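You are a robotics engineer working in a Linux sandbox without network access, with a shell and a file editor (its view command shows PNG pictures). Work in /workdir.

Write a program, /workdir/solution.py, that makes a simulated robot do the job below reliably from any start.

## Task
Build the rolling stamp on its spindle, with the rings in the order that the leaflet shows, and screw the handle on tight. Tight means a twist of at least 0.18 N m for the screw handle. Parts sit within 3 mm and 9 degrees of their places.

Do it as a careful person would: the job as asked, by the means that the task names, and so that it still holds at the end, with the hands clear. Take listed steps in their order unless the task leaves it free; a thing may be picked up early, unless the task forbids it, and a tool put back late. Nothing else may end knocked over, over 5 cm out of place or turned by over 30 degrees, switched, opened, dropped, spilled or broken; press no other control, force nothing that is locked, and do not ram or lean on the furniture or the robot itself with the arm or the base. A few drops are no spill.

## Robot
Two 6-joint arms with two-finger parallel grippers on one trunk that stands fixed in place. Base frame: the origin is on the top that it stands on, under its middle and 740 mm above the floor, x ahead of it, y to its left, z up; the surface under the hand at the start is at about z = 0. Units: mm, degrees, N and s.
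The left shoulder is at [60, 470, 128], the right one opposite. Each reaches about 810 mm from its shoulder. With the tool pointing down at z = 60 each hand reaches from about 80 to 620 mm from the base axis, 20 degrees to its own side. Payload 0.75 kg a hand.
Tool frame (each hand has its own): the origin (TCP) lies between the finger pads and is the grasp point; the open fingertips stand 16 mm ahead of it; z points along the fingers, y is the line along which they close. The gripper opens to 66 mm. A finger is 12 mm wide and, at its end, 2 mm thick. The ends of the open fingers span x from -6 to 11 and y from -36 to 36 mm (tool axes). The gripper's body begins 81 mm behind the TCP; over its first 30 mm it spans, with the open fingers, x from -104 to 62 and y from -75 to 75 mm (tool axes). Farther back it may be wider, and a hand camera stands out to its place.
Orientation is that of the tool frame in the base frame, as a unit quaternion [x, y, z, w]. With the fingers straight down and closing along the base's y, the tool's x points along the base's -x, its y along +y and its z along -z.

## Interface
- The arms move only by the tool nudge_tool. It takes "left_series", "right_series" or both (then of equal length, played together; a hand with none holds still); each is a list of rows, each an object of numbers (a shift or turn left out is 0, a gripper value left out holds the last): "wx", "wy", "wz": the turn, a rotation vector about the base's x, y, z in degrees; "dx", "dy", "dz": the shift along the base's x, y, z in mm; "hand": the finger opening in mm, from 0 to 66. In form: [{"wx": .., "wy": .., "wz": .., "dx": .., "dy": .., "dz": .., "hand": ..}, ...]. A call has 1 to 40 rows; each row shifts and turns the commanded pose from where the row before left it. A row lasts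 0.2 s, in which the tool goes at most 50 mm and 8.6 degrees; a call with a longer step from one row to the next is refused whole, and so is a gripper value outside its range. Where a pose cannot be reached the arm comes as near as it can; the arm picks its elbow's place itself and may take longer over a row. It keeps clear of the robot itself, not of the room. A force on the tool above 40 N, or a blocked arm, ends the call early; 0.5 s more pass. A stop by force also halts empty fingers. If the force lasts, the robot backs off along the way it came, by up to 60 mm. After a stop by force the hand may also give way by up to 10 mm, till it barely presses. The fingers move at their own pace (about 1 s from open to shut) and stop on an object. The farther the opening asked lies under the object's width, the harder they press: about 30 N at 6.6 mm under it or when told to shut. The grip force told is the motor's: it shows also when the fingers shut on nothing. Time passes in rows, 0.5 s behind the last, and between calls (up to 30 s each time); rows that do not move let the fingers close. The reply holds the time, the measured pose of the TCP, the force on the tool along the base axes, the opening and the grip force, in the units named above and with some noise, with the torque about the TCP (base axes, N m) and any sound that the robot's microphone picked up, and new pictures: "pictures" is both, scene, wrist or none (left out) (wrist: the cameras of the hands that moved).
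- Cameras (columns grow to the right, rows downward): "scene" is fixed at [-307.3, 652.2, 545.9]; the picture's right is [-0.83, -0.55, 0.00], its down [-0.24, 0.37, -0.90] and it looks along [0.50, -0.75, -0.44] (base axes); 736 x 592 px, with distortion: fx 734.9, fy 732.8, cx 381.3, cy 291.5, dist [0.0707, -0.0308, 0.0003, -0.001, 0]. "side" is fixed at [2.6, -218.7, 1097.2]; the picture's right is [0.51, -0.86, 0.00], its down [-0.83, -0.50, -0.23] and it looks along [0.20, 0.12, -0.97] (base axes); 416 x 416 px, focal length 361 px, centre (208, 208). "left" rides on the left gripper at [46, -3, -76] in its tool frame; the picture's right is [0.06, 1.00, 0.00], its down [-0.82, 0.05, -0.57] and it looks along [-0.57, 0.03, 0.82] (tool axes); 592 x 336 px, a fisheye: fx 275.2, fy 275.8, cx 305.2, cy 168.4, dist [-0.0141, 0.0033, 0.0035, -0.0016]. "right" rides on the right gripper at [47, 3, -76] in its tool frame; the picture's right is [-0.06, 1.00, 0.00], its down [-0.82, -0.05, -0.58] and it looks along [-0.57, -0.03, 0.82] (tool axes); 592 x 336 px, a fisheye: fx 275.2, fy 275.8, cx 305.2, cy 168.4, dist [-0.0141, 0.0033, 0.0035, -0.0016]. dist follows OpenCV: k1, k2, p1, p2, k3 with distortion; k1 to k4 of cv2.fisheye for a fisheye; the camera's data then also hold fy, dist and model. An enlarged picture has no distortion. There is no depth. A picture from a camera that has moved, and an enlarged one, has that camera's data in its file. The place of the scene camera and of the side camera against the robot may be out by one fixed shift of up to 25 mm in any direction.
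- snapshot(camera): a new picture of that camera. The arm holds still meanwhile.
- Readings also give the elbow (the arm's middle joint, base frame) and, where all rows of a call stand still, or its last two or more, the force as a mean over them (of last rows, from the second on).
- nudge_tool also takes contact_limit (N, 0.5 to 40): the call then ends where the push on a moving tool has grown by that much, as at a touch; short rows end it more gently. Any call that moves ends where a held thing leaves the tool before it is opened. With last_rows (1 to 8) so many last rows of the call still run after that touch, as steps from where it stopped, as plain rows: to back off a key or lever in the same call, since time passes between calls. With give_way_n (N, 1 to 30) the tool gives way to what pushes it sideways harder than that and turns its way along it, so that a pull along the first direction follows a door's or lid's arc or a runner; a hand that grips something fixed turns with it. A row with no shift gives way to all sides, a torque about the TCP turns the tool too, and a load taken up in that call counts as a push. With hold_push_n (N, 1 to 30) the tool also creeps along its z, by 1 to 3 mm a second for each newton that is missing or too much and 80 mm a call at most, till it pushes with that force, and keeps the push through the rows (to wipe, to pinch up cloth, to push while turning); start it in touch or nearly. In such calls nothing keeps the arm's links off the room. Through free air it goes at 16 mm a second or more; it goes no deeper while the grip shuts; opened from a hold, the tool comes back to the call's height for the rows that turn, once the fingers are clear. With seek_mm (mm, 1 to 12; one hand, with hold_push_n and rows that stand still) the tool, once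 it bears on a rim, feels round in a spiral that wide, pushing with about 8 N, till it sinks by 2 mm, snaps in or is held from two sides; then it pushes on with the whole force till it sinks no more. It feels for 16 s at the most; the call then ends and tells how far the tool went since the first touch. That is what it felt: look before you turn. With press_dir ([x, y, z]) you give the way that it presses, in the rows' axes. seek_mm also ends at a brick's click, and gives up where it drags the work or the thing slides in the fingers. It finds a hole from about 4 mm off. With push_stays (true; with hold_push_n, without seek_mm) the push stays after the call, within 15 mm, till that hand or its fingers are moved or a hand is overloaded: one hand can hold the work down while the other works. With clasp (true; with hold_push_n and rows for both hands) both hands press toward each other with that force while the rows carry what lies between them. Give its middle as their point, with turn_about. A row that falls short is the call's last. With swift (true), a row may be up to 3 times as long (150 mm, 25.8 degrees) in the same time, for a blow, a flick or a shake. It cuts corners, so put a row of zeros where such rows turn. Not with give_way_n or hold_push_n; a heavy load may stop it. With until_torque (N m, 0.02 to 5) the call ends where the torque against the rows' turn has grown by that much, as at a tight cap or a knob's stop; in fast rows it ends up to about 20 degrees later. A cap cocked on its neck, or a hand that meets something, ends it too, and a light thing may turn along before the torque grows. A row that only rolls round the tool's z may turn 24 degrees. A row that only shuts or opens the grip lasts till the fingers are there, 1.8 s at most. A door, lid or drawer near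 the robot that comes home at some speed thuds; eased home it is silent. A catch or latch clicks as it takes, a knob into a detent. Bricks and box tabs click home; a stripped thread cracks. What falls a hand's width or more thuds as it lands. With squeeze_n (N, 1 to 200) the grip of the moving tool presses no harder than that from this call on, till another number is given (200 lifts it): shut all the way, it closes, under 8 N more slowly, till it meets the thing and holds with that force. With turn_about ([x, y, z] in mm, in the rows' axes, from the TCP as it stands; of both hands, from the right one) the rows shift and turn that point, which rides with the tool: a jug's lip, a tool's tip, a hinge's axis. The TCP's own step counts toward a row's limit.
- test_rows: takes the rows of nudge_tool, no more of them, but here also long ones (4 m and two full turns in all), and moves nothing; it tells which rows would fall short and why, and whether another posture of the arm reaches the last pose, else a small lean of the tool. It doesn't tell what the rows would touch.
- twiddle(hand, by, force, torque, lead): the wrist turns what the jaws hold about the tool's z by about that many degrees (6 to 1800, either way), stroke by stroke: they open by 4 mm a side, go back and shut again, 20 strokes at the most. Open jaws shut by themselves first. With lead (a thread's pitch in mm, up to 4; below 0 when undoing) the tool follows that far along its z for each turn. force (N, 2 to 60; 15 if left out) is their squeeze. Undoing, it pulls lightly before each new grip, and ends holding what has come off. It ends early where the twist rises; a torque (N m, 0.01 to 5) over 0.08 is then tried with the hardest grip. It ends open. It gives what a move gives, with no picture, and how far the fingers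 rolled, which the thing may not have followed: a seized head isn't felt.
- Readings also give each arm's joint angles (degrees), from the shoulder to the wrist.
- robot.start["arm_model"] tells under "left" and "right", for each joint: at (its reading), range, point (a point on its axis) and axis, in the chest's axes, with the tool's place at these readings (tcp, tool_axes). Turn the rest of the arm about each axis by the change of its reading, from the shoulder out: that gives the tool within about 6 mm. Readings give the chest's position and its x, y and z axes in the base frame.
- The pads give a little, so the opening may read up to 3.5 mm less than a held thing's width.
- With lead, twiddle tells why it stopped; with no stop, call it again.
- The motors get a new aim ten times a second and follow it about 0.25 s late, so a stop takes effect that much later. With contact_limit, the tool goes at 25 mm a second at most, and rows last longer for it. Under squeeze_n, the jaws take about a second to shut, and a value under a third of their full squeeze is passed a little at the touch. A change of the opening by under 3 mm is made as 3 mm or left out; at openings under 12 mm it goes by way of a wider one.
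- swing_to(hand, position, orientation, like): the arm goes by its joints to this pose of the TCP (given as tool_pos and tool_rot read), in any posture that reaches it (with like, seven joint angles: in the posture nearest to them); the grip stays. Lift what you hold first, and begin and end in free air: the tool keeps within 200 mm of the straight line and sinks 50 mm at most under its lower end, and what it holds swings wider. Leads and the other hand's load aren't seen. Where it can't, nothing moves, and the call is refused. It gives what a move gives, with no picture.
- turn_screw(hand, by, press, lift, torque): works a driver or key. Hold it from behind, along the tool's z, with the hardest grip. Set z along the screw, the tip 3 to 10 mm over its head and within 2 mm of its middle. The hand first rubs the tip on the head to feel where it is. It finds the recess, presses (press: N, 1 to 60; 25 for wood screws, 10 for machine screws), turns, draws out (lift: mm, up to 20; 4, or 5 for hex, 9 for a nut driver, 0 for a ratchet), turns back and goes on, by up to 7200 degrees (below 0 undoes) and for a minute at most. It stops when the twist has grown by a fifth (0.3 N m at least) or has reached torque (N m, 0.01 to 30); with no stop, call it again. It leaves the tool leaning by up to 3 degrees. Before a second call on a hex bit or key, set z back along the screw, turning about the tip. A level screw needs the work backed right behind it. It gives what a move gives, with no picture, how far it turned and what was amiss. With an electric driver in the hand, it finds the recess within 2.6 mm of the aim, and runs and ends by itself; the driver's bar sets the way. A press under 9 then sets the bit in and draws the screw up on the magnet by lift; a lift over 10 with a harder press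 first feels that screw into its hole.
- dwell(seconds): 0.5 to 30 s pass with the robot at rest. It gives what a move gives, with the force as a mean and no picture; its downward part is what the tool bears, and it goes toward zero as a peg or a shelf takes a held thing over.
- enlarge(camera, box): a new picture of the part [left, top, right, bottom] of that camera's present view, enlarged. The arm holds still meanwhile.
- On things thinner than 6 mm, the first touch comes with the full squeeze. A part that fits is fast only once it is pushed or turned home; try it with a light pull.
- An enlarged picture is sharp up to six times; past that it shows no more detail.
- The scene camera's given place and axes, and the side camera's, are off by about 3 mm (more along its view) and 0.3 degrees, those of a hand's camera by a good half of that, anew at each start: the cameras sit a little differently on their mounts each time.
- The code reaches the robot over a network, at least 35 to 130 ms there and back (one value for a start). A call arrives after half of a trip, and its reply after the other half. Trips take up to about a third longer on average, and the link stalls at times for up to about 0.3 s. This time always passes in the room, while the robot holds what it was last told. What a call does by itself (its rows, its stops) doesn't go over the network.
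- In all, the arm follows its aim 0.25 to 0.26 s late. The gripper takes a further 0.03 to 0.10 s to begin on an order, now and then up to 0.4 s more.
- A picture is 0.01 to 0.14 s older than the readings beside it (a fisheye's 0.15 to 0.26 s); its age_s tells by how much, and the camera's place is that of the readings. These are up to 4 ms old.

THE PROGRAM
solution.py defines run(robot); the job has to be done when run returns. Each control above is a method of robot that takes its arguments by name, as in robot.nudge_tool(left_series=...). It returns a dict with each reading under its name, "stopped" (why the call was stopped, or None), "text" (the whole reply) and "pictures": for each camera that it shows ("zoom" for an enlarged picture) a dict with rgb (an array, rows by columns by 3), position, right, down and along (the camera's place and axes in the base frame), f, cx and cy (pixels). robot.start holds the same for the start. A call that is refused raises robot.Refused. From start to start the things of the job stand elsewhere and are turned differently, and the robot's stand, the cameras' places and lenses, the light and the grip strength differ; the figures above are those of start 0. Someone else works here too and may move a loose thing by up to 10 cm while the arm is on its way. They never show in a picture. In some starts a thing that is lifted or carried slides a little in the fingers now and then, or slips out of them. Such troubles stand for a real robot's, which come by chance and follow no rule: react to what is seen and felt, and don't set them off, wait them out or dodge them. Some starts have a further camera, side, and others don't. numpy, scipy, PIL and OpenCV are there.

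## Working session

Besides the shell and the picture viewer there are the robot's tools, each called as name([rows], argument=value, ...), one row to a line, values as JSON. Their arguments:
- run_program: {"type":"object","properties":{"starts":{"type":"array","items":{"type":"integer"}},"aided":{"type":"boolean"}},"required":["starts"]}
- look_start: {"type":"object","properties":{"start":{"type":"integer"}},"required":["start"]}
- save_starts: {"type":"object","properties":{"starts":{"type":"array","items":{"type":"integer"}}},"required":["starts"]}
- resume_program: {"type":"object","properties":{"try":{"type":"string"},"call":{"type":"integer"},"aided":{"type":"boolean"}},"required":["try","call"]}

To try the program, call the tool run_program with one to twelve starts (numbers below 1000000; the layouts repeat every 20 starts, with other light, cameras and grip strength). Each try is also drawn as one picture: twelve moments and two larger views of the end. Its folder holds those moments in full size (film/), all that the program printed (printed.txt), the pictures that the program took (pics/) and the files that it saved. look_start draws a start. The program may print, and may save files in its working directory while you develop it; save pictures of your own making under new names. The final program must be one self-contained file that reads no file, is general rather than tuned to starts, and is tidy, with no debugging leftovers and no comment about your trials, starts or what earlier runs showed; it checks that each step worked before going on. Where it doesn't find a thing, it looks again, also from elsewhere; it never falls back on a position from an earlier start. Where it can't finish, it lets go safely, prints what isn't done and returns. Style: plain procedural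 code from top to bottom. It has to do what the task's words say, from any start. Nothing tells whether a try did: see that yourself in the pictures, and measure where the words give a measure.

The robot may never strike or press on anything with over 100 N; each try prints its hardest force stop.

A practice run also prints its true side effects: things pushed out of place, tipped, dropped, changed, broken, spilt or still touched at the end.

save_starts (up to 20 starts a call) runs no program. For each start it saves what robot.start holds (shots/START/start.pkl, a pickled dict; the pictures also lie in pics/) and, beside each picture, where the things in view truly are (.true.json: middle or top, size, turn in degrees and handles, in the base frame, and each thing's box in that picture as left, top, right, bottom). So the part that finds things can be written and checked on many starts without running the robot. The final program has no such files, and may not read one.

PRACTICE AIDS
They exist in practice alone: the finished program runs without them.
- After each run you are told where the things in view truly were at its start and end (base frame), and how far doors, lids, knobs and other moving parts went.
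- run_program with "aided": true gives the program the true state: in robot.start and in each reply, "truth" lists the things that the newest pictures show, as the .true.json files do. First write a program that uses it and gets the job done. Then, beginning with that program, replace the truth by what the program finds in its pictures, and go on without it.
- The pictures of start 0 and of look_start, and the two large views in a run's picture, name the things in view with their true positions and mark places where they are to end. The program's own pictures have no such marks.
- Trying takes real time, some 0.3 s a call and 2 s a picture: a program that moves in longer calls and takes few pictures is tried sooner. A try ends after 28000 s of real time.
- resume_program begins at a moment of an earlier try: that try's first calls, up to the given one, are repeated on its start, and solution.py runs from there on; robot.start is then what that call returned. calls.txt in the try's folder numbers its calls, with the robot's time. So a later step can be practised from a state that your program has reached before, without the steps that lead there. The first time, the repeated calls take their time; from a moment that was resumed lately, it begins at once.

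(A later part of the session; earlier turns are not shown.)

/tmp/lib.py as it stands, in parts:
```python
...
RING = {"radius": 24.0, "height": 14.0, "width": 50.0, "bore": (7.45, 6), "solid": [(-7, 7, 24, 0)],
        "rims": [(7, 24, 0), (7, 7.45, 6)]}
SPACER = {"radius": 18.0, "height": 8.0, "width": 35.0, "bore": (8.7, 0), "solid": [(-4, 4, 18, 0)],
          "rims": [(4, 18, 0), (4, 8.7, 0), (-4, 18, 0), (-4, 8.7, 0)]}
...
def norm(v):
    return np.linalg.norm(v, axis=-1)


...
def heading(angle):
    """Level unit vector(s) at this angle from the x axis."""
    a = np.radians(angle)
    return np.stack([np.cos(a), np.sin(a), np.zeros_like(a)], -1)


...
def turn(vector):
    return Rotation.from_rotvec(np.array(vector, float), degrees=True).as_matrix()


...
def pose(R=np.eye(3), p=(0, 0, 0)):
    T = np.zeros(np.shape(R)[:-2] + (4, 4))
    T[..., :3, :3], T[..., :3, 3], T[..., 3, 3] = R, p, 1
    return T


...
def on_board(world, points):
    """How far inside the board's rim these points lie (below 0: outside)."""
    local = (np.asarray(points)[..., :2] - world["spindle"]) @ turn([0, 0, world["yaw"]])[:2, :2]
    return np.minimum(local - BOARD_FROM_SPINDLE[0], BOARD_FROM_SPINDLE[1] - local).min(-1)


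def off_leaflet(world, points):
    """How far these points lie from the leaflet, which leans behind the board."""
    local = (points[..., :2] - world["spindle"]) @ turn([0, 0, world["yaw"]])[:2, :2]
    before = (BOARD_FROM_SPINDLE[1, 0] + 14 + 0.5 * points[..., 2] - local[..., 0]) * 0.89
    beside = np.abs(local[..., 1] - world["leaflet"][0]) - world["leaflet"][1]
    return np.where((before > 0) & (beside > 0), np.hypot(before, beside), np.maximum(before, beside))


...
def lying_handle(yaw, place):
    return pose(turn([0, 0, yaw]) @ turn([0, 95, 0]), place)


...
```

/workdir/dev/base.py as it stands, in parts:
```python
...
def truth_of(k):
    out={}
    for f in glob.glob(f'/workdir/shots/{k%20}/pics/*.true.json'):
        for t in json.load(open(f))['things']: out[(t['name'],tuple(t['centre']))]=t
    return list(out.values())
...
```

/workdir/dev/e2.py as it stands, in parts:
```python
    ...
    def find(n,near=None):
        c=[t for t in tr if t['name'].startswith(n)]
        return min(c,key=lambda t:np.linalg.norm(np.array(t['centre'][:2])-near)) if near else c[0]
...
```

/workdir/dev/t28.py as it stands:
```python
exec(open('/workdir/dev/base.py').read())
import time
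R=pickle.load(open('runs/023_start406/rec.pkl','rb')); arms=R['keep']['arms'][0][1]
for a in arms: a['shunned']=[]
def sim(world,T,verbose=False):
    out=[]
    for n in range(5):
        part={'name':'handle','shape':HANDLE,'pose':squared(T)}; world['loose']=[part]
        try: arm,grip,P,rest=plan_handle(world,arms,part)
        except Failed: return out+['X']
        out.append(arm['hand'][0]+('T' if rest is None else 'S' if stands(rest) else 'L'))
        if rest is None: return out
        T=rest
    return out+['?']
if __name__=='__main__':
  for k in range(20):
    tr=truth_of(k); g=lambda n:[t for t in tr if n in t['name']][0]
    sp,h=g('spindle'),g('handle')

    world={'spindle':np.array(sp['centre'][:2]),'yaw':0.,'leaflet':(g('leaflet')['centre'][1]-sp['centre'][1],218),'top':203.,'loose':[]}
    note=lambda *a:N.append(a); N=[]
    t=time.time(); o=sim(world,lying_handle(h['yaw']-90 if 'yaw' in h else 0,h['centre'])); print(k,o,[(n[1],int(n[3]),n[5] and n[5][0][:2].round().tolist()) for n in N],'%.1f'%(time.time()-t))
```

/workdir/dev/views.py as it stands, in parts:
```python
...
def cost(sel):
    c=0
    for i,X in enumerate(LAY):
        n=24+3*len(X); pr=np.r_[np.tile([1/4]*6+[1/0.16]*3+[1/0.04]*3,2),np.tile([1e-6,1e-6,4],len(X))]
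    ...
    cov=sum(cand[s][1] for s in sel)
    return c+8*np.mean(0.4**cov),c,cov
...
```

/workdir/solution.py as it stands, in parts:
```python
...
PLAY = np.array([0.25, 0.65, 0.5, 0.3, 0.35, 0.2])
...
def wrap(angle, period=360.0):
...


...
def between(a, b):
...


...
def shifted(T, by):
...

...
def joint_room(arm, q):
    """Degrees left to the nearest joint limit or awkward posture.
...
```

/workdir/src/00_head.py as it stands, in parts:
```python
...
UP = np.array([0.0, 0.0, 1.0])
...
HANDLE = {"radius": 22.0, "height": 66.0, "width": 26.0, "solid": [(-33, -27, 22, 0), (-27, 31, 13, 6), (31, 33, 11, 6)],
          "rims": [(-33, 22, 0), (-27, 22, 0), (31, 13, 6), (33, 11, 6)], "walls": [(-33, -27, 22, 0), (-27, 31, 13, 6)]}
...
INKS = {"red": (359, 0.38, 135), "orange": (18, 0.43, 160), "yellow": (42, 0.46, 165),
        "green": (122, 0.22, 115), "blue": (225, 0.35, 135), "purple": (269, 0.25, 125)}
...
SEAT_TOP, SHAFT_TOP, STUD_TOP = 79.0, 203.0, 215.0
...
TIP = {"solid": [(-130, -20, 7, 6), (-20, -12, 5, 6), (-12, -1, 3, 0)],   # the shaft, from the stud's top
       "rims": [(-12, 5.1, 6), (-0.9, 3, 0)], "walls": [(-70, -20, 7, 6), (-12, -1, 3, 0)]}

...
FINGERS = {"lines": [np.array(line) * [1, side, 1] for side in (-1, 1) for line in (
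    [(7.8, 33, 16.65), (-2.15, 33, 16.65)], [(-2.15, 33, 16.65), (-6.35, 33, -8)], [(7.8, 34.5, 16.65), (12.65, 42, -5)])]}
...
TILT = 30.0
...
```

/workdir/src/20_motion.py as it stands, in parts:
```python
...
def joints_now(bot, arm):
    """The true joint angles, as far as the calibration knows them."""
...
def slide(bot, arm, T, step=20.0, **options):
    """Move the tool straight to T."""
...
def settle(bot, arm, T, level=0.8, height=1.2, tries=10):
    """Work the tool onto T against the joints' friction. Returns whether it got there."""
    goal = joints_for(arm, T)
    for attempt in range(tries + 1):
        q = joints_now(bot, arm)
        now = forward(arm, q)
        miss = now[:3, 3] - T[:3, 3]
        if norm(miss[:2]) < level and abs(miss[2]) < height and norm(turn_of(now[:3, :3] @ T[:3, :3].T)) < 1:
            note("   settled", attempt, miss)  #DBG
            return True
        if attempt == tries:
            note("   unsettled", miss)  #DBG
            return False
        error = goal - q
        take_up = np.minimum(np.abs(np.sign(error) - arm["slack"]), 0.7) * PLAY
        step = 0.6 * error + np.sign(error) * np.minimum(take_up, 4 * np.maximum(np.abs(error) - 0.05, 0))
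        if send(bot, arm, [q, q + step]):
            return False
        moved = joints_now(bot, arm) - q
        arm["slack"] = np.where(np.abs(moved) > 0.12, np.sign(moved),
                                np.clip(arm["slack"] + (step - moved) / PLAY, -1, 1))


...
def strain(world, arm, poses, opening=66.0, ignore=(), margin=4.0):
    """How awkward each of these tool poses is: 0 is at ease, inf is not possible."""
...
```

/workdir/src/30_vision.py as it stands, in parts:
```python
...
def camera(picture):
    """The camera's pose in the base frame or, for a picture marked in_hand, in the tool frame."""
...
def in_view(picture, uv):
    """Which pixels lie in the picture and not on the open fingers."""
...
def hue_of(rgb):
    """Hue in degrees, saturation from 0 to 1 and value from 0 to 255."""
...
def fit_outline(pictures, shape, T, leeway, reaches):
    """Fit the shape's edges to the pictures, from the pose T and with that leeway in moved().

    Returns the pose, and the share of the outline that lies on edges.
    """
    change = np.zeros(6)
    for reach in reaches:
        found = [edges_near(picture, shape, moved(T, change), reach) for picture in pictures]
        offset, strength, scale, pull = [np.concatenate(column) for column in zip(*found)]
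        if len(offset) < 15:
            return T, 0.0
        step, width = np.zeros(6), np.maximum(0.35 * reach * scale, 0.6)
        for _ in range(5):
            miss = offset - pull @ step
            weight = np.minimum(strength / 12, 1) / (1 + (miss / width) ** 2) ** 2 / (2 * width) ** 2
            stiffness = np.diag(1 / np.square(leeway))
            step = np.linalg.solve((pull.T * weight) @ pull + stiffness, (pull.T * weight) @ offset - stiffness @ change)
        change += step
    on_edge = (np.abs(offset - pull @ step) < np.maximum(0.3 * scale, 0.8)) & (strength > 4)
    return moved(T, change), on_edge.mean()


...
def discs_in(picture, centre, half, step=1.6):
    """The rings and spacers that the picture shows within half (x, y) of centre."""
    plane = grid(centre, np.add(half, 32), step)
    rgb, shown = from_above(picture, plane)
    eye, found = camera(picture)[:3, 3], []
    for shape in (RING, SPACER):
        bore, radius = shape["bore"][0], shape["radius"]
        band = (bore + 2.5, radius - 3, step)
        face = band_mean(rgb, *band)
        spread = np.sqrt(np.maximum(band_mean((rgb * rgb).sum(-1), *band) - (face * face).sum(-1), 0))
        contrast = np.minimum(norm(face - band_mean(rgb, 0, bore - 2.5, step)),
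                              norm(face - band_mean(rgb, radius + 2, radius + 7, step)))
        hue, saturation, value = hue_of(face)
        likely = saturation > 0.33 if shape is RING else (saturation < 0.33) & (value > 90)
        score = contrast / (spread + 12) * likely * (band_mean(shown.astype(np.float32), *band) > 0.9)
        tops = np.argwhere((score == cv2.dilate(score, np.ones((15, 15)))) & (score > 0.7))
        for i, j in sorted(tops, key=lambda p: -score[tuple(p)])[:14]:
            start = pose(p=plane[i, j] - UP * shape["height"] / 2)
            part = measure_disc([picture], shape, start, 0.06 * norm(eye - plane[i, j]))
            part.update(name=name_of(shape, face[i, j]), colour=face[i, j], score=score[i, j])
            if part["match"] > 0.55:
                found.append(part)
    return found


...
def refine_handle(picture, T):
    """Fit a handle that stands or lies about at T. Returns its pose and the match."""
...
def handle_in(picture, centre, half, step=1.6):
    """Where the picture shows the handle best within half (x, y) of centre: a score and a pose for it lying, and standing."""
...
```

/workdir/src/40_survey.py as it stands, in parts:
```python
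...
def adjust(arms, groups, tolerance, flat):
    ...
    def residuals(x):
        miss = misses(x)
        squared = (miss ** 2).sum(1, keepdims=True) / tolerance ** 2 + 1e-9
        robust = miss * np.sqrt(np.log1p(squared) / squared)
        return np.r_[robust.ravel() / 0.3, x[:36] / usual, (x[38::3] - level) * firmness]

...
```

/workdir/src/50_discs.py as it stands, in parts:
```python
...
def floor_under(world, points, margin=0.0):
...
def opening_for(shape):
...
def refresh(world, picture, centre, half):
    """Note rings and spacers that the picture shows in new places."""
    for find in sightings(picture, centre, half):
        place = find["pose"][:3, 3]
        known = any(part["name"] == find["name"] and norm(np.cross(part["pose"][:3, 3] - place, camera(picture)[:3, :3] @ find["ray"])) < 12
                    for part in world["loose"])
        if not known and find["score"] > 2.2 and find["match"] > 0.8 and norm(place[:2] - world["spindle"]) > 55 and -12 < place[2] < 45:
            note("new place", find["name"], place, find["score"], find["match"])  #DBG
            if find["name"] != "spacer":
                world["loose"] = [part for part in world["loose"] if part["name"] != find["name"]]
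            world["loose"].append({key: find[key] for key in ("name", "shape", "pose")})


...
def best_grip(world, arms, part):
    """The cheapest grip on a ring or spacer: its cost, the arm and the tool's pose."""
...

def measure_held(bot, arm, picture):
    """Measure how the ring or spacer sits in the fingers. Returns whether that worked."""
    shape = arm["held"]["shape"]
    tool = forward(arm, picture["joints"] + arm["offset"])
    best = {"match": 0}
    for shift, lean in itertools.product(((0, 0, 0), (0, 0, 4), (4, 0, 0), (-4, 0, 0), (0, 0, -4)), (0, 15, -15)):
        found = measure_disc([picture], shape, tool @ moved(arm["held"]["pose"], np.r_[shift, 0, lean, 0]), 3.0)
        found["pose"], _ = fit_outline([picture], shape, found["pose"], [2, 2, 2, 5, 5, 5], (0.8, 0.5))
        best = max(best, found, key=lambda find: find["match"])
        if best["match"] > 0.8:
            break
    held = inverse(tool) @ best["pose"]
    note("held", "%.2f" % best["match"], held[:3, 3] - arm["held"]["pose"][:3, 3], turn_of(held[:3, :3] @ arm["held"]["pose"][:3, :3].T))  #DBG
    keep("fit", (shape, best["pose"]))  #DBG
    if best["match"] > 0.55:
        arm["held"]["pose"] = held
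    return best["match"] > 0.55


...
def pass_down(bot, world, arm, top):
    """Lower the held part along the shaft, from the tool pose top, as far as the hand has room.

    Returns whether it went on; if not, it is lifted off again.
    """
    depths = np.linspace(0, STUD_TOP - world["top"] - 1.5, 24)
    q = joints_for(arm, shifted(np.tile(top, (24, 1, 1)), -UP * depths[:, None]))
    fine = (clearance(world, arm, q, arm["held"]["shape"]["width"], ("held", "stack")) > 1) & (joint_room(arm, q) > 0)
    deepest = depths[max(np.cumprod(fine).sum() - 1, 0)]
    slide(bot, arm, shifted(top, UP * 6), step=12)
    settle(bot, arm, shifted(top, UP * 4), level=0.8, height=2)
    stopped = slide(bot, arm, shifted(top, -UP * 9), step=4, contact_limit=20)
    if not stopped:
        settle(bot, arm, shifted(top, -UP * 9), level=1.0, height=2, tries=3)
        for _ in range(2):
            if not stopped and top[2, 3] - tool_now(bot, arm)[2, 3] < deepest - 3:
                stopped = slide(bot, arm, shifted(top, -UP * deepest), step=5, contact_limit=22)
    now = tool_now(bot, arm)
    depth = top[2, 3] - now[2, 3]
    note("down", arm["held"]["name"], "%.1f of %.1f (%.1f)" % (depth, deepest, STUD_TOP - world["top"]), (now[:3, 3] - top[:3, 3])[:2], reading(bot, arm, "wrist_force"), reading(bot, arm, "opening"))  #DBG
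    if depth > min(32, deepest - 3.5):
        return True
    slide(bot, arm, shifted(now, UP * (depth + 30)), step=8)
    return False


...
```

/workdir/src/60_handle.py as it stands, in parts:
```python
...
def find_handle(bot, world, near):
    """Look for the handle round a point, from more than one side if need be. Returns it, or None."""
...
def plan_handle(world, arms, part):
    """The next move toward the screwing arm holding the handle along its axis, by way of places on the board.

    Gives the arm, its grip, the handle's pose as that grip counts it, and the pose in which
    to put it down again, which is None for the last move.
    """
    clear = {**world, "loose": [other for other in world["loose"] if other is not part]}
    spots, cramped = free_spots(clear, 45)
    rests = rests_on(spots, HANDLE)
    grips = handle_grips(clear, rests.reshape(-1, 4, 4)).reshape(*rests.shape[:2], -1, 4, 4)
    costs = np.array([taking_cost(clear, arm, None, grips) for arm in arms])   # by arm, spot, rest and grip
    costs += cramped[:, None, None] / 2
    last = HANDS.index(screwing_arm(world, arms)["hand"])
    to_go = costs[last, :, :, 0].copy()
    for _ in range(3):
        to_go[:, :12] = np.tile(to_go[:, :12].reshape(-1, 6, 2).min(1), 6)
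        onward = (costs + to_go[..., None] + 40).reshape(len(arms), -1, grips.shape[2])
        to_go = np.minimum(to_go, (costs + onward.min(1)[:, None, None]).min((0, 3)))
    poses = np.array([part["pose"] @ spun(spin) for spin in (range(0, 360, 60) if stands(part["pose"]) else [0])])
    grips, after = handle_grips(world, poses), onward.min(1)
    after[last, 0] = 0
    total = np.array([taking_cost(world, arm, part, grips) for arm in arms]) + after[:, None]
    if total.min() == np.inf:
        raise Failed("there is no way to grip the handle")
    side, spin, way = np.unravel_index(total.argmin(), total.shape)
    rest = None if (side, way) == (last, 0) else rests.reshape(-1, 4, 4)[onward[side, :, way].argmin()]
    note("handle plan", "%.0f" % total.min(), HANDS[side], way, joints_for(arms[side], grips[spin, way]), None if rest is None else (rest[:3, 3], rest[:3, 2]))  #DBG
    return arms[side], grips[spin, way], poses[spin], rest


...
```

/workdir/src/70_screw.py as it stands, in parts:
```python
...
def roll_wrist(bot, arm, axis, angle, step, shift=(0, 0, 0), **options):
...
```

```bash
cd /workdir && sed -i 's/to_go\[..., None\] + 40)/to_go[..., None] + 30)/' src/60_handle.py && grep -n "+ 30)" src/60_handle.py && cat > dev/t32.py <<'EOF'
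exec(open('/workdir/dev/t28.py').read().split("if __name__")[0])
import sys
mode=sys.argv[1]; rng=np.random.default_rng(5); note=lambda *a:None
t0=time.time(); n=0; bad=0
while time.time()-t0<500:
    k=int(rng.integers(20)); tr=truth_of(k); g=lambda n:[t for t in tr if n in t['name']][0]
    sp,h=g('spindle'),g('handle')
    world={'spindle':np.array(sp['centre'][:2]),'yaw':0.,'leaflet':(g('leaflet')['centre'][1]-sp['centre'][1],218),'top':203.,'loose':[]}
    d=heading(rng.uniform(0,360))*rng.uniform(40,100)
    if mode=='h':
        p=np.array(h['centre'])+d; p[2]=floor_under(world,p)+18
        if off_leaflet(world,p*[1,1,0])<35 or norm(p[:2]-world['spindle'])<85: continue
        yaw=h['yaw']-90+rng.uniform(-40,40); o=sim(world,lying_handle(yaw,p)); n+=1
        if o[-1][-1]!='T': bad+=1; print(k,p.round(),(p[:2]-world['spindle']).round(),round(yaw),'leaf',off_leaflet(world,p*[1,1,0]).round(),o,flush=True)
    else:
        ds=[t for t in tr if 'ring' in t['name'] or 'spacer' in t['name']]; t=ds[rng.integers(len(ds))]
        shape=RING if 'ring' in t['name'] else SPACER
        p=np.array(t['centre'])+d; p[2]=floor_under(world,p)+shape['height']/2
        if off_leaflet(world,p*[1,1,0])<30 or norm(p[:2]-world['spindle'])<50+shape['radius'] or abs(on_board(world,p))<shape['radius']: continue
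        if min(norm(p[:2]-c)-r for c,r in (((0,0),52),((60,470),104),((60,-470),104)))<shape['radius']: continue
        part={'name':'x','shape':shape,'pose':pose(turn([0,0,rng.uniform(0,60)]),p)}; world['loose']=[part]; world['top']=130.
        c=best_grip(world,arms,part)[0]; n+=1
        if c>120: bad+=1; print(k,t['name'][:6],p.round(),(p[:2]-world['spindle']).round(),'leaf',off_leaflet(world,p*[1,1,0]).round(),'board',on_board(world,p).round(),round(min(c,999)),flush=True)
print(n,bad)
EOF
(OMP_NUM_THREADS=1 python3 dev/t32.py h > /tmp/mc0.txt 2>&1 &) ; OMP_NUM_THREADS=1 python3 dev/t32.py d > /tmp/mc1.txt 2>&1; sleep 8; tail -25 /tmp/mc0.txt; tail -25 /tmp/mc1.txt
```

```text
69:        onward = (costs + to_go[..., None] + 30).reshape(len(arms), -1, grips.shape[2])
305 0
10 orange [163. 393.   7.] [-62. 373.] leaf 291.0 board -43.0 999
6215 1
```

```bash
cd /workdir && cp -r src bak/src_027 && cat > dev/final.py <<'EOF'
import glob,re,ast,builtins,collections
parts=[open(f).read().strip('\n') for f in sorted(glob.glob('/workdir/src/[0-9]*.py'))]
text='\n\n\n'.join(parts)+'\n'
text='\n'.join(l for l in text.split('\n') if not l.rstrip().endswith('#DBG'))
open('/workdir/solution.py','w').write(text)
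tree=ast.parse(text)
loads=collections.Counter(n.id for n in ast.walk(tree) if isinstance(n,ast.Name) and isinstance(n.ctx,ast.Load))
top=set()
for n in tree.body:
    if isinstance(n,(ast.FunctionDef,ast.ClassDef)): top.add(n.name)
    elif isinstance(n,ast.Assign): top|={x.id for t in n.targets for x in ast.walk(t) if isinstance(x,ast.Name)}
    elif isinstance(n,(ast.Import,ast.ImportFrom)): top|={a.asname or a.name for a in n.names}
print('unused top:',[t for t in top if not loads[t] and t!='run'])
for f in tree.body:
    if isinstance(f,ast.FunctionDef):
        st={n.id for n in ast.walk(f) if isinstance(n,ast.Name) and isinstance(n.ctx,ast.Store)}|{a.arg for n in ast.walk(f) if isinstance(n,ast.arguments) for a in n.args+[x for x in (n.vararg,n.kwarg) if x]}|{n.name for n in ast.walk(f) if isinstance(n,ast.FunctionDef) and n is not f}|{n.name for n in ast.walk(f) if isinstance(n,ast.ExceptHandler) and n.name}
        ld={n.id for n in ast.walk(f) if isinstance(n,ast.Name) and isinstance(n.ctx,ast.Load)}
        if st-ld-{'_'}: print('unused in',f.name,st-ld-{'_'})
        if ld-st-top-set(dir(builtins)): print('UNDEFINED in',f.name,ld-st-top-set(dir(builtins)))
        if st&top: print('shadows in',f.name,st&top)
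L=text.split('\n'); print(len(L),'lines; over 120:',sum(len(l)>120 for l in L),'max',max(map(len,L)))
EOF
python3 dev/final.py; grep -nE "DBG|note\(|keep\(|pickle|open\(" solution.py; awk 'length>120{print NR": "length}' solution.py | tr '\n' ' '
```

```text
unused top: []
unused in joint_room {'arm'}
shadows in settle {'moved'}
unused in discs_in {'hue'}
shadows in adjust {'squared'}
unused in measure_held {'bot'}
1833 lines; over 120: 24 max 162
25: 121 26: 121 45: 123 410: 121 439: 137 547: 123 686: 121 770: 121 810: 126 829: 123 1000: 122 1073: 121 1077: 129 1083: 122 1140: 140 1142: 137 1152: 127 1249: 131 1330: 162 1331: 137 1457: 128 1481: 131 1557: 127 1642: 122 
```

```bash
cd /workdir && python3 - <<'EOF'
import glob,re
def sub(f,a,b,n=1):
    f='src/'+f; s=open(f).read(); assert s.count(a)==n,(f,a,s.count(a)); open(f,'w').write(s.replace(a,b))
for f in glob.glob('src/[0-9]*.py')+glob.glob('dev/t3*.py'):
    s=open(f).read(); s=s.replace('joint_room(arm, ','joint_room(').replace('joint_room(arm,','joint_room('); open(f,'w').write(s)
sub('20_motion.py','''        moved = joints_now(bot, arm) - q
        arm["slack"] = np.where(np.abs(moved) > 0.12, np.sign(moved),
                                np.clip(arm["slack"] + (step - moved) / PLAY, -1, 1))''','''        went = joints_now(bot, arm) - q
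        arm["slack"] = np.where(np.abs(went) > 0.12, np.sign(went), np.clip(arm["slack"] + (step - went) / PLAY, -1, 1))''')
sub('30_vision.py','hue, saturation, value = hue_of(face)','_, saturation, value = hue_of(face)')
sub('40_survey.py','''        squared = (miss ** 2).sum(1, keepdims=True) / tolerance ** 2 + 1e-9
        robust = miss * np.sqrt(np.log1p(squared) / squared)''','''        size = (miss ** 2).sum(1, keepdims=True) / tolerance ** 2 + 1e-9
        robust = miss * np.sqrt(np.log1p(size) / size)''')
sub('50_discs.py','def measure_held(bot, arm, picture)','def measure_held(arm, picture)')
sub('50_discs.py','measure_held(bot, arm, picture)','measure_held(arm, picture)')
EOF
python3 dev/final.py; awk 'length>120{print NR": "$0}' solution.py
```

```text
unused top: []
1832 lines; over 120: 24 max 162
25: HANDLE = {"radius": 22.0, "height": 66.0, "width": 26.0, "solid": [(-33, -27, 22, 0), (-27, 31, 13, 6), (31, 33, 11, 6)],
26:           "rims": [(-33, 22, 0), (-27, 22, 0), (31, 13, 6), (33, 11, 6)], "walls": [(-33, -27, 22, 0), (-27, 31, 13, 6)]}
45:     [(7.8, 33, 16.65), (-2.15, 33, 16.65)], [(-2.15, 33, 16.65), (-6.35, 33, -8)], [(7.8, 34.5, 16.65), (12.65, 42, -5)])]}
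409:     fine = np.concatenate([np.linspace(a, b, 30, endpoint=False) for a, b in zip(corners, corners[1:])] + [corners[-1:]])
438:     high = [np.r_[q[0], lean, elbow, 0, 95, q[5]] for q in np.linspace(start, goal, 3) for lean, elbow in ((-20, 95), (0, 70), (20, 45))]
546:     return X[..., :2] * scale[..., None] * [picture["f"], picture.get("fy", picture["f"])] + [picture["cx"], picture["cy"]]
685:             step = np.linalg.solve((pull.T * weight) @ pull + stiffness, (pull.T * weight) @ offset - stiffness @ change)
769:     """How well the handle's silhouette fits a reddened picture, with the pose T moved to each point of a level plane."""
809:     """Where the picture shows the handle best within half (x, y) of centre: a score and a pose for it lying, and standing."""
828:     fits = [fit_outline([brightest], FINGERS, tool @ pose(p=(x, 0, z)), [3, 3, 3, 0.2, 0.2, 0.2], (3, 3, 2, 1.2, 0.6, 0.6))
999:     return near + np.linalg.solve(across.sum(0) + 0.01 * np.eye(3), np.einsum("nij,nj->i", across, eyes[:, :3, 3] - near))
1072:     nearest = np.where(in_view(picture, uv), np.argmin([np.abs(wrap(hue - h)) for h, _, _ in INKS.values()], axis=0), -1)
1076:     counts = [cv2.boxFilter(mask.astype(np.float32), -1, tuple(int(v) for v in window[::-1]), normalize=False) for mask in masks]
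1082:     heights, across = step * np.array([np.median(s[(np.abs(s - centre) < window * 0.6).all(1)], axis=0) for s in spots]).T
1139:         known = any(part["name"] == find["name"] and norm(np.cross(part["pose"][:3, 3] - place, camera(picture)[:3, :3] @ find["ray"])) < 12
1141:         if not known and find["score"] > 2.2 and find["match"] > 0.8 and norm(place[:2] - world["spindle"]) > 55 and -12 < place[2] < 45:
1151:     if slide(bot, arm, shifted(grip, UP * 1.5), step=5, contact_limit=22) or not settle(bot, arm, grip, level=1.3, height=0.8):
1248:     cost += np.where(reach > 3.2, 8 * np.maximum(5.5 - reach, 0), np.inf) + 150 * np.maximum(np.abs(R[:, :, 1] @ normal) - 0.06, 0)
1329:     shape = {**TIP, "walls": [(max(-70, world["top"] + 12 - STUD_TOP), -20, 7, 6), TIP["walls"][1]]} if world["top"] < 178 else {**TIP, "walls": TIP["walls"][1:]}
1330:     fits = [fit_outline([picture], shape, shifted(expected, heading(angle) * off), [2.5, 2.5, 0.5, 0.5, 0.5, 2.5], (2, 1.5, 1, 0.6, 0.5))
1456:             T, match = max((refine_handle(picture, T) for _, T in handle_in(picture, middle, (15, 15))), key=lambda fit: fit[1])
1480:             cost[possible] += weight * strain(world, arm, shifted(grips[possible], UP * rise), opening_for(HANDLE), ignore, margin)
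1556:         part = next((find_handle(bot, world, part["pose"][:3, 3]) for part in world["loose"] if part["shape"] is HANDLE), None)
1641:         if roll_wrist(bot, arm, axis, roll - joints_now(bot, arm)[5], 20, np.clip(miss, -6, 6) * [0.7, 0.7, 0.4], rest=1):
```

```bash
cd /workdir && python3 - <<'EOF'
def sub(f,a,b,n=1):
    f='src/'+f; s=open(f).read(); assert s.count(a)==n,(f,a,s.count(a)); open(f,'w').write(s.replace(a,b))
f='00_head.py'
sub(f,'''"width": 26.0, "solid": [(-33, -27, 22, 0), (-27, 31, 13, 6), (31, 33, 11, 6)],
          "rims": [(-33, 22, 0), (-27, 22, 0), (31, 13, 6), (33, 11, 6)], "walls"''','''"width": 26.0,
          "solid": [(-33, -27, 22, 0), (-27, 31, 13, 6), (31, 33, 11, 6)],
          "rims": [(-33, 22, 0), (-27, 22, 0), (31, 13, 6), (33, 11, 6)],
          "walls"''')
sub(f,''' [(-2.15, 33, 16.65), (-6.35, 33, -8)], [(7.8''',''' [(-2.15, 33, 16.65), (-6.35, 33, -8)],
    [(7.8''')
f='20_motion.py'
sub(f,'''    fine = np.concatenate([np.linspace(a, b, 30, endpoint=False) for a, b in zip(corners, corners[1:])] + [corners[-1:]])
''','''    legs = [np.linspace(a, b, 30, endpoint=False) for a, b in zip(corners, corners[1:])]
    fine = np.concatenate(legs + [corners[-1:]])
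''')
sub(f,'''for q in np.linspace(start, goal, 3) for lean, elbow''','''for q in np.linspace(start, goal, 3)
            for lean, elbow''')
sub(f,'''        arm["slack"] = np.where(np.abs(went) > 0.12, np.sign(went), np.clip(''','''        arm["slack"] = np.where(np.abs(went) > 0.12, np.sign(went),
                                np.clip(''')
f='30_vision.py'
sub(f,'''    return X[..., :2] * scale[..., None] * [picture["f"], picture.get("fy", picture["f"])] + [picture["cx"], picture["cy"]]
''','''    focal = [picture["f"], picture.get("fy", picture["f"])]
    return X[..., :2] * scale[..., None] * focal + [picture["cx"], picture["cy"]]
''')
sub(f,'''            stiffness = np.diag(1 / np.square(leeway))
            step = np.linalg.solve((pull.T * weight) @ pull + stiffness, (pull.T * weight) @ offset - stiffness @ change)
''','''            weighted = pull.T * weight
            step = np.linalg.solve(weighted @ pull + stiffness, weighted @ offset - stiffness @ change)
''')
sub(f,'''    change = np.zeros(6)
    for reach''','''    change, stiffness = np.zeros(6), np.diag(1 / np.square(leeway))
    for reach''')
sub(f,'''"""How well the handle's silhouette fits a reddened picture, with the pose T moved to each point of a level plane."""''','''"""How well the handle's silhouette fits a reddened picture, with the pose T moved to each point of a plane."""''')
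sub(f,'''"""Where the picture shows the handle best within half (x, y) of centre: a score and a pose for it lying, and standing."""''','''"""The best score and pose of the handle within half (x, y) of centre, for it lying and for it standing."""''')
f='40_survey.py'
sub(f,'''    fits = [fit_outline([brightest], FINGERS, tool @ pose(p=(x, 0, z)), [3, 3, 3, 0.2, 0.2, 0.2], (3, 3, 2, 1.2, 0.6, 0.6))
            for x, z in ((0, 0), (-2.5, 4), (2.5, -4), (2.5, 3), (-2.5, -3))]
''','''    starts = [tool @ pose(p=(x, 0, z)) for x, z in ((0, 0), (-2.5, 4), (2.5, -4), (2.5, 3), (-2.5, -3))]
    fits = [fit_outline([brightest], FINGERS, T, [3, 3, 3, 0.2, 0.2, 0.2], (3, 3, 2, 1.2, 0.6, 0.6)) for T in starts]
''')
sub(f,'''    return near + np.linalg.solve(across.sum(0) + 0.01 * np.eye(3), np.einsum("nij,nj->i", across, eyes[:, :3, 3] - near))
''','''    pull = np.einsum("nij,nj->i", across, eyes[:, :3, 3] - near)
    return near + np.linalg.solve(across.sum(0) + 0.01 * np.eye(3), pull)
''')
sub(f,'''    nearest = np.where(in_view(picture, uv), np.argmin([np.abs(wrap(hue - h)) for h, _, _ in INKS.values()], axis=0), -1)
''','''    nearest = np.argmin([np.abs(wrap(hue - h)) for h, _, _ in INKS.values()], axis=0)
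    nearest[~in_view(picture, uv)] = -1
''')
sub(f,'''    counts = [cv2.boxFilter(mask.astype(np.float32), -1, tuple(int(v) for v in window[::-1]), normalize=False) for mask in masks]
''','''    box = tuple(int(v) for v in window[::-1])
    counts = [cv2.boxFilter(mask.astype(np.float32), -1, box, normalize=False) for mask in masks]
''')
sub(f,'''    heights, across = step * np.array([np.median(s[(np.abs(s - centre) < window * 0.6).all(1)], axis=0) for s in spots]).T
''','''    spots = [spot[(np.abs(spot - centre) < window * 0.6).all(1)] for spot in spots]
    heights, across = step * np.array([np.median(spot, axis=0) for spot in spots]).T
''')
f='50_discs.py'
sub(f,'''        place = find["pose"][:3, 3]
        known = any(part["name"] == find["name"] and norm(np.cross(part["pose"][:3, 3] - place, camera(picture)[:3, :3] @ find["ray"])) < 12
                    for part in world["loose"])
        if not known and find["score"] > 2.2 and find["match"] > 0.8 and norm(place[:2] - world["spindle"]) > 55 and -12 < place[2] < 45:
''','''        place, ray = find["pose"][:3, 3], camera(picture)[:3, :3] @ find["ray"]
        known = any(part["name"] == find["name"] and norm(np.cross(part["pose"][:3, 3] - place, ray)) < 12
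                    for part in world["loose"])
        lies_about = norm(place[:2] - world["spindle"]) > 55 and -12 < place[2] < 45
        if lies_about and not known and find["score"] > 2.2 and find["match"] > 0.8:
''')
sub(f,'''    if slide(bot, arm, shifted(grip, UP * 1.5), step=5, contact_limit=22) or not settle(bot, arm, grip, level=1.3, height=0.8):
''','''    touched = slide(bot, arm, shifted(grip, UP * 1.5), step=5, contact_limit=22)
    if touched or not settle(bot, arm, grip, level=1.3, height=0.8):
''')
sub(f,'''    cost += np.where(reach > 3.2, 8 * np.maximum(5.5 - reach, 0), np.inf) + 150 * np.maximum(np.abs(R[:, :, 1] @ normal) - 0.06, 0)
    cost += np.abs(np.degrees(np.arccos(np.clip(-R[:, :, 2] @ normal, -1, 1))) - TILT) * 0.6
    cost[np.abs(R[:, :, 1] @ normal) > 0.26] = np.inf
''','''    cost += np.where(reach > 3.2, 8 * np.maximum(5.5 - reach, 0), np.inf)
    askew = np.abs(R[:, :, 1] @ normal)
    cost += np.where(askew > 0.26, np.inf, 150 * np.maximum(askew - 0.06, 0))
    cost += 0.6 * np.abs(between(-R[:, :, 2], normal) - TILT)
''')
sub(f,'''    shape = {**TIP, "walls": [(max(-70, world["top"] + 12 - STUD_TOP), -20, 7, 6), TIP["walls"][1]]} if world["top"] < 178 else {**TIP, "walls": TIP["walls"][1:]}
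    fits = [fit_outline([picture], shape, shifted(expected, heading(angle) * off), [2.5, 2.5, 0.5, 0.5, 0.5, 2.5], (2, 1.5, 1, 0.6, 0.5))
            for off, angle in [(0, 0.0)] + [(2.5, float(angle)) for angle in range(0, 360, 60)]]
''','''    bare = max(-70, world["top"] + 12 - STUD_TOP)   # the shaft shows from here up
    shape = {**TIP, "walls": TIP["walls"] + ([(bare, -20, 7, 6)] if bare < -25 else [])}
    starts = [expected] + [shifted(expected, way * 2.5) for way in heading(np.arange(0.0, 360, 60))]
    fits = [fit_outline([picture], shape, T, [2.5, 2.5, 0.5, 0.5, 0.5, 2.5], (2, 1.5, 1, 0.6, 0.5)) for T in starts]
''')
sub('00_head.py','''"walls": [(-70, -20, 7, 6), (-12, -1, 3, 0)]}''','''"walls": [(-12, -1, 3, 0)]}''')
f='60_handle.py'
sub(f,'''            T, match = max((refine_handle(picture, T) for _, T in handle_in(picture, middle, (15, 15))), key=lambda fit: fit[1])
''','''            fits = [refine_handle(picture, T) for _, T in handle_in(picture, middle, (15, 15))]
            T, match = max(fits, key=lambda fit: fit[1])
''')
sub(f,'''            cost[possible] += weight * strain(world, arm, shifted(grips[possible], UP * rise), opening_for(HANDLE), ignore, margin)
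''','''            poses = shifted(grips[possible], UP * rise)
            cost[possible] += weight * strain(world, arm, poses, opening_for(HANDLE), ignore, margin)
''')
sub(f,'''        part = next((find_handle(bot, world, part["pose"][:3, 3]) for part in world["loose"] if part["shape"] is HANDLE), None)
''','''        last_seen = [part["pose"][:3, 3] for part in world["loose"] if part["shape"] is HANDLE]
        part = find_handle(bot, world, last_seen[0]) if last_seen else None
''')
f='70_screw.py'
sub(f,'''        if roll_wrist(bot, arm, axis, roll - joints_now(bot, arm)[5], 20, np.clip(miss, -6, 6) * [0.7, 0.7, 0.4], rest=1):
''','''        shift = np.clip(miss, -6, 6) * [0.7, 0.7, 0.4]
        if roll_wrist(bot, arm, axis, roll - joints_now(bot, arm)[5], 20, shift, rest=1):
''')
EOF
python3 dev/final.py; sed -n '/^def handle_grips/,/^def reach_for_handle/p' solution.py; sed -n '/^def run/,$p' solution.py; sed -n 1,8p solution.py
```

```text
unused top: []
1851 lines; over 120: 0 max 120
def handle_grips(world, poses):
    """For each of these poses of the handle, the grips on two of its flats. The first comes along its axis."""
    ways = [pose(tool_axes(0, 0), -UP * 7)]
    ways += [pose(tool_axes(yaw, way * lean), UP * 8) for lean in HANDLE_LEANS for yaw, way in ((0, 1), (180, -1))]
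    grips = (poses[:, None] @ np.array(ways)).reshape(-1, 4, 4)
    corners = tips(grips, HANDLE["width"], opening_for(HANDLE))
    grips[:, 2, 3] += np.maximum(floor_under(world, corners, 2.5) + 2.5 - corners[..., 2], 0).max(1)
    return grips.reshape(len(poses), -1, 4, 4)


def taking_cost(world, arm, part, grips):
    """How awkward each of these grips on the handle is."""
    cost = np.where(grips[..., 2, 2] < -0.4, 0, np.inf)
    for rise, ignore, margin, weight in ((0, (part, "floor"), 2.5, 1.0), (60, (part,), 4.0, 0.5)):
        possible = np.isfinite(cost)
        if possible.any():
            poses = shifted(grips[possible], UP * rise)
            cost[possible] += weight * strain(world, arm, poses, opening_for(HANDLE), ignore, margin)
    return cost


def screwing_arm(world, arms):
    return min(arms, key=lambda arm: norm(arm["shoulder"][:2] - world["spindle"]))


def plan_handle(world, arms, part):
    """The next move toward the screwing arm holding the handle along its axis, by way of places on the board.

    Gives the arm, its grip, the handle's pose as that grip counts it, and the pose in which
    to put it down again, which is None for the last move.
    """
    clear = {**world, "loose": [other for other in world["loose"] if other is not part]}
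    spots, cramped = free_spots(clear, 45)
    rests = rests_on(spots, HANDLE)
    grips = handle_grips(clear, rests.reshape(-1, 4, 4)).reshape(*rests.shape[:2], -1, 4, 4)
    costs = np.array([taking_cost(clear, arm, None, grips) for arm in arms])   # by arm, spot, rest and grip
    costs += cramped[:, None, None] / 2
    last = HANDS.index(screwing_arm(world, arms)["hand"])
    to_go = costs[last, :, :, 0].copy()
    for _ in range(3):
        to_go[:, :12] = np.tile(to_go[:, :12].reshape(-1, 6, 2).min(1), 6)
        onward = (costs + to_go[..., None] + 30).reshape(len(arms), -1, grips.shape[2])
        to_go = np.minimum(to_go, (costs + onward.min(1)[:, None, None]).min((0, 3)))
    poses = np.array([part["pose"] @ spun(spin) for spin in (range(0, 360, 60) if stands(part["pose"]) else [0])])
    grips, after = handle_grips(world, poses), onward.min(1)
    after[last, 0] = 0
    total = np.array([taking_cost(world, arm, part, grips) for arm in arms]) + after[:, None]
    if total.min() == np.inf:
        raise Failed("there is no way to grip the handle")
    side, spin, way = np.unravel_index(total.argmin(), total.shape)
    rest = None if (side, way) == (last, 0) else rests.reshape(-1, 4, 4)[onward[side, :, way].argmin()]
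    return arms[side], grips[spin, way], poses[spin], rest


def reach_for_handle(bot, world, arm, part, grip):
def run(robot):
    bot = {"robot": robot, "reply": robot.start, "arms": [make_arm(robot.start, hand) for hand in HANDS]}
    world = {
        "loose": [],                           # the parts that lie about, each with its name, shape and pose
        "top": SEAT_TOP,                       # the height of what is on the spindle
        "leaflet": (0.0, LEAFLET_HALF + 100),  # its middle along the board, and how far to keep off that
        "surveys": 0,
        "unsure": False,                       # whether the next part has been brought to the spindle
    }
    missing = ["rings and spacers", "handle"]
    try:
        persist(bot, world, take_stock)
        order = persist(bot, world, read_leaflet)
        missing = [name for ring in order for name in (ring, "spacer")][:-1] + ["handle"]
        while missing[0] != "handle":
            persist(bot, world, add_disc, missing[0])
            missing.pop(0)
        persist(bot, world, add_handle)
        print("The stamp is built.")
    except Failed as trouble:
        print(f"Not done ({trouble}). Still to go on the spindle: {', '.join(missing)}.")
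    free_hands(bot, world)
"""Build the rolling stamp: rings and spacers in the leaflet's order, then the screw handle.

Both hand cameras survey the table, which also calibrates the arms. Every part is
measured again before it is gripped, in the hand, and after it has been let go.
Lengths are in mm and angles in degrees; poses are 4 x 4 matrices in the base frame.
"""
import itertools
```

```bash
cd /workdir && python3 - <<'EOF'
def sub(f,a,b,n=1):
    f='src/'+f; s=open(f).read(); assert s.count(a)==n,(f,a,s.count(a)); open(f,'w').write(s.replace(a,b))
sub('60_handle.py','''    to_go = costs[last, :, :, 0].copy()
    for _ in range(3):
        to_go[:, :12] = np.tile(to_go[:, :12].reshape(-1, 6, 2).min(1), 6)
        onward = (costs + to_go[..., None] + 30)''','''    to_go = costs[last, :, :, 0].copy()   # by spot and rest: the cost of the moves that are left from there
    for _ in range(3):
        to_go[:, :12] = np.tile(to_go[:, :12].reshape(-1, 6, 2).min(1), 6)   # standing, it is alike every 60 degrees
        onward = (costs + to_go[..., None] + REGRIP)''')
sub('00_head.py','''ROW = (''','''REGRIP = 30.0                                           # what one more grip on it costs, as strain() counts
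ROW = (''')
EOF
python3 dev/final.py && python3 -m py_compile solution.py && cp -r src bak/src_final1 && cp solution.py bak/solution_final1.py && grep -cE "DBG|note\(|keep\(|pickle|open\(" solution.py
```

```text
unused top: []
1852 lines; over 120: 0 max 120
0
```

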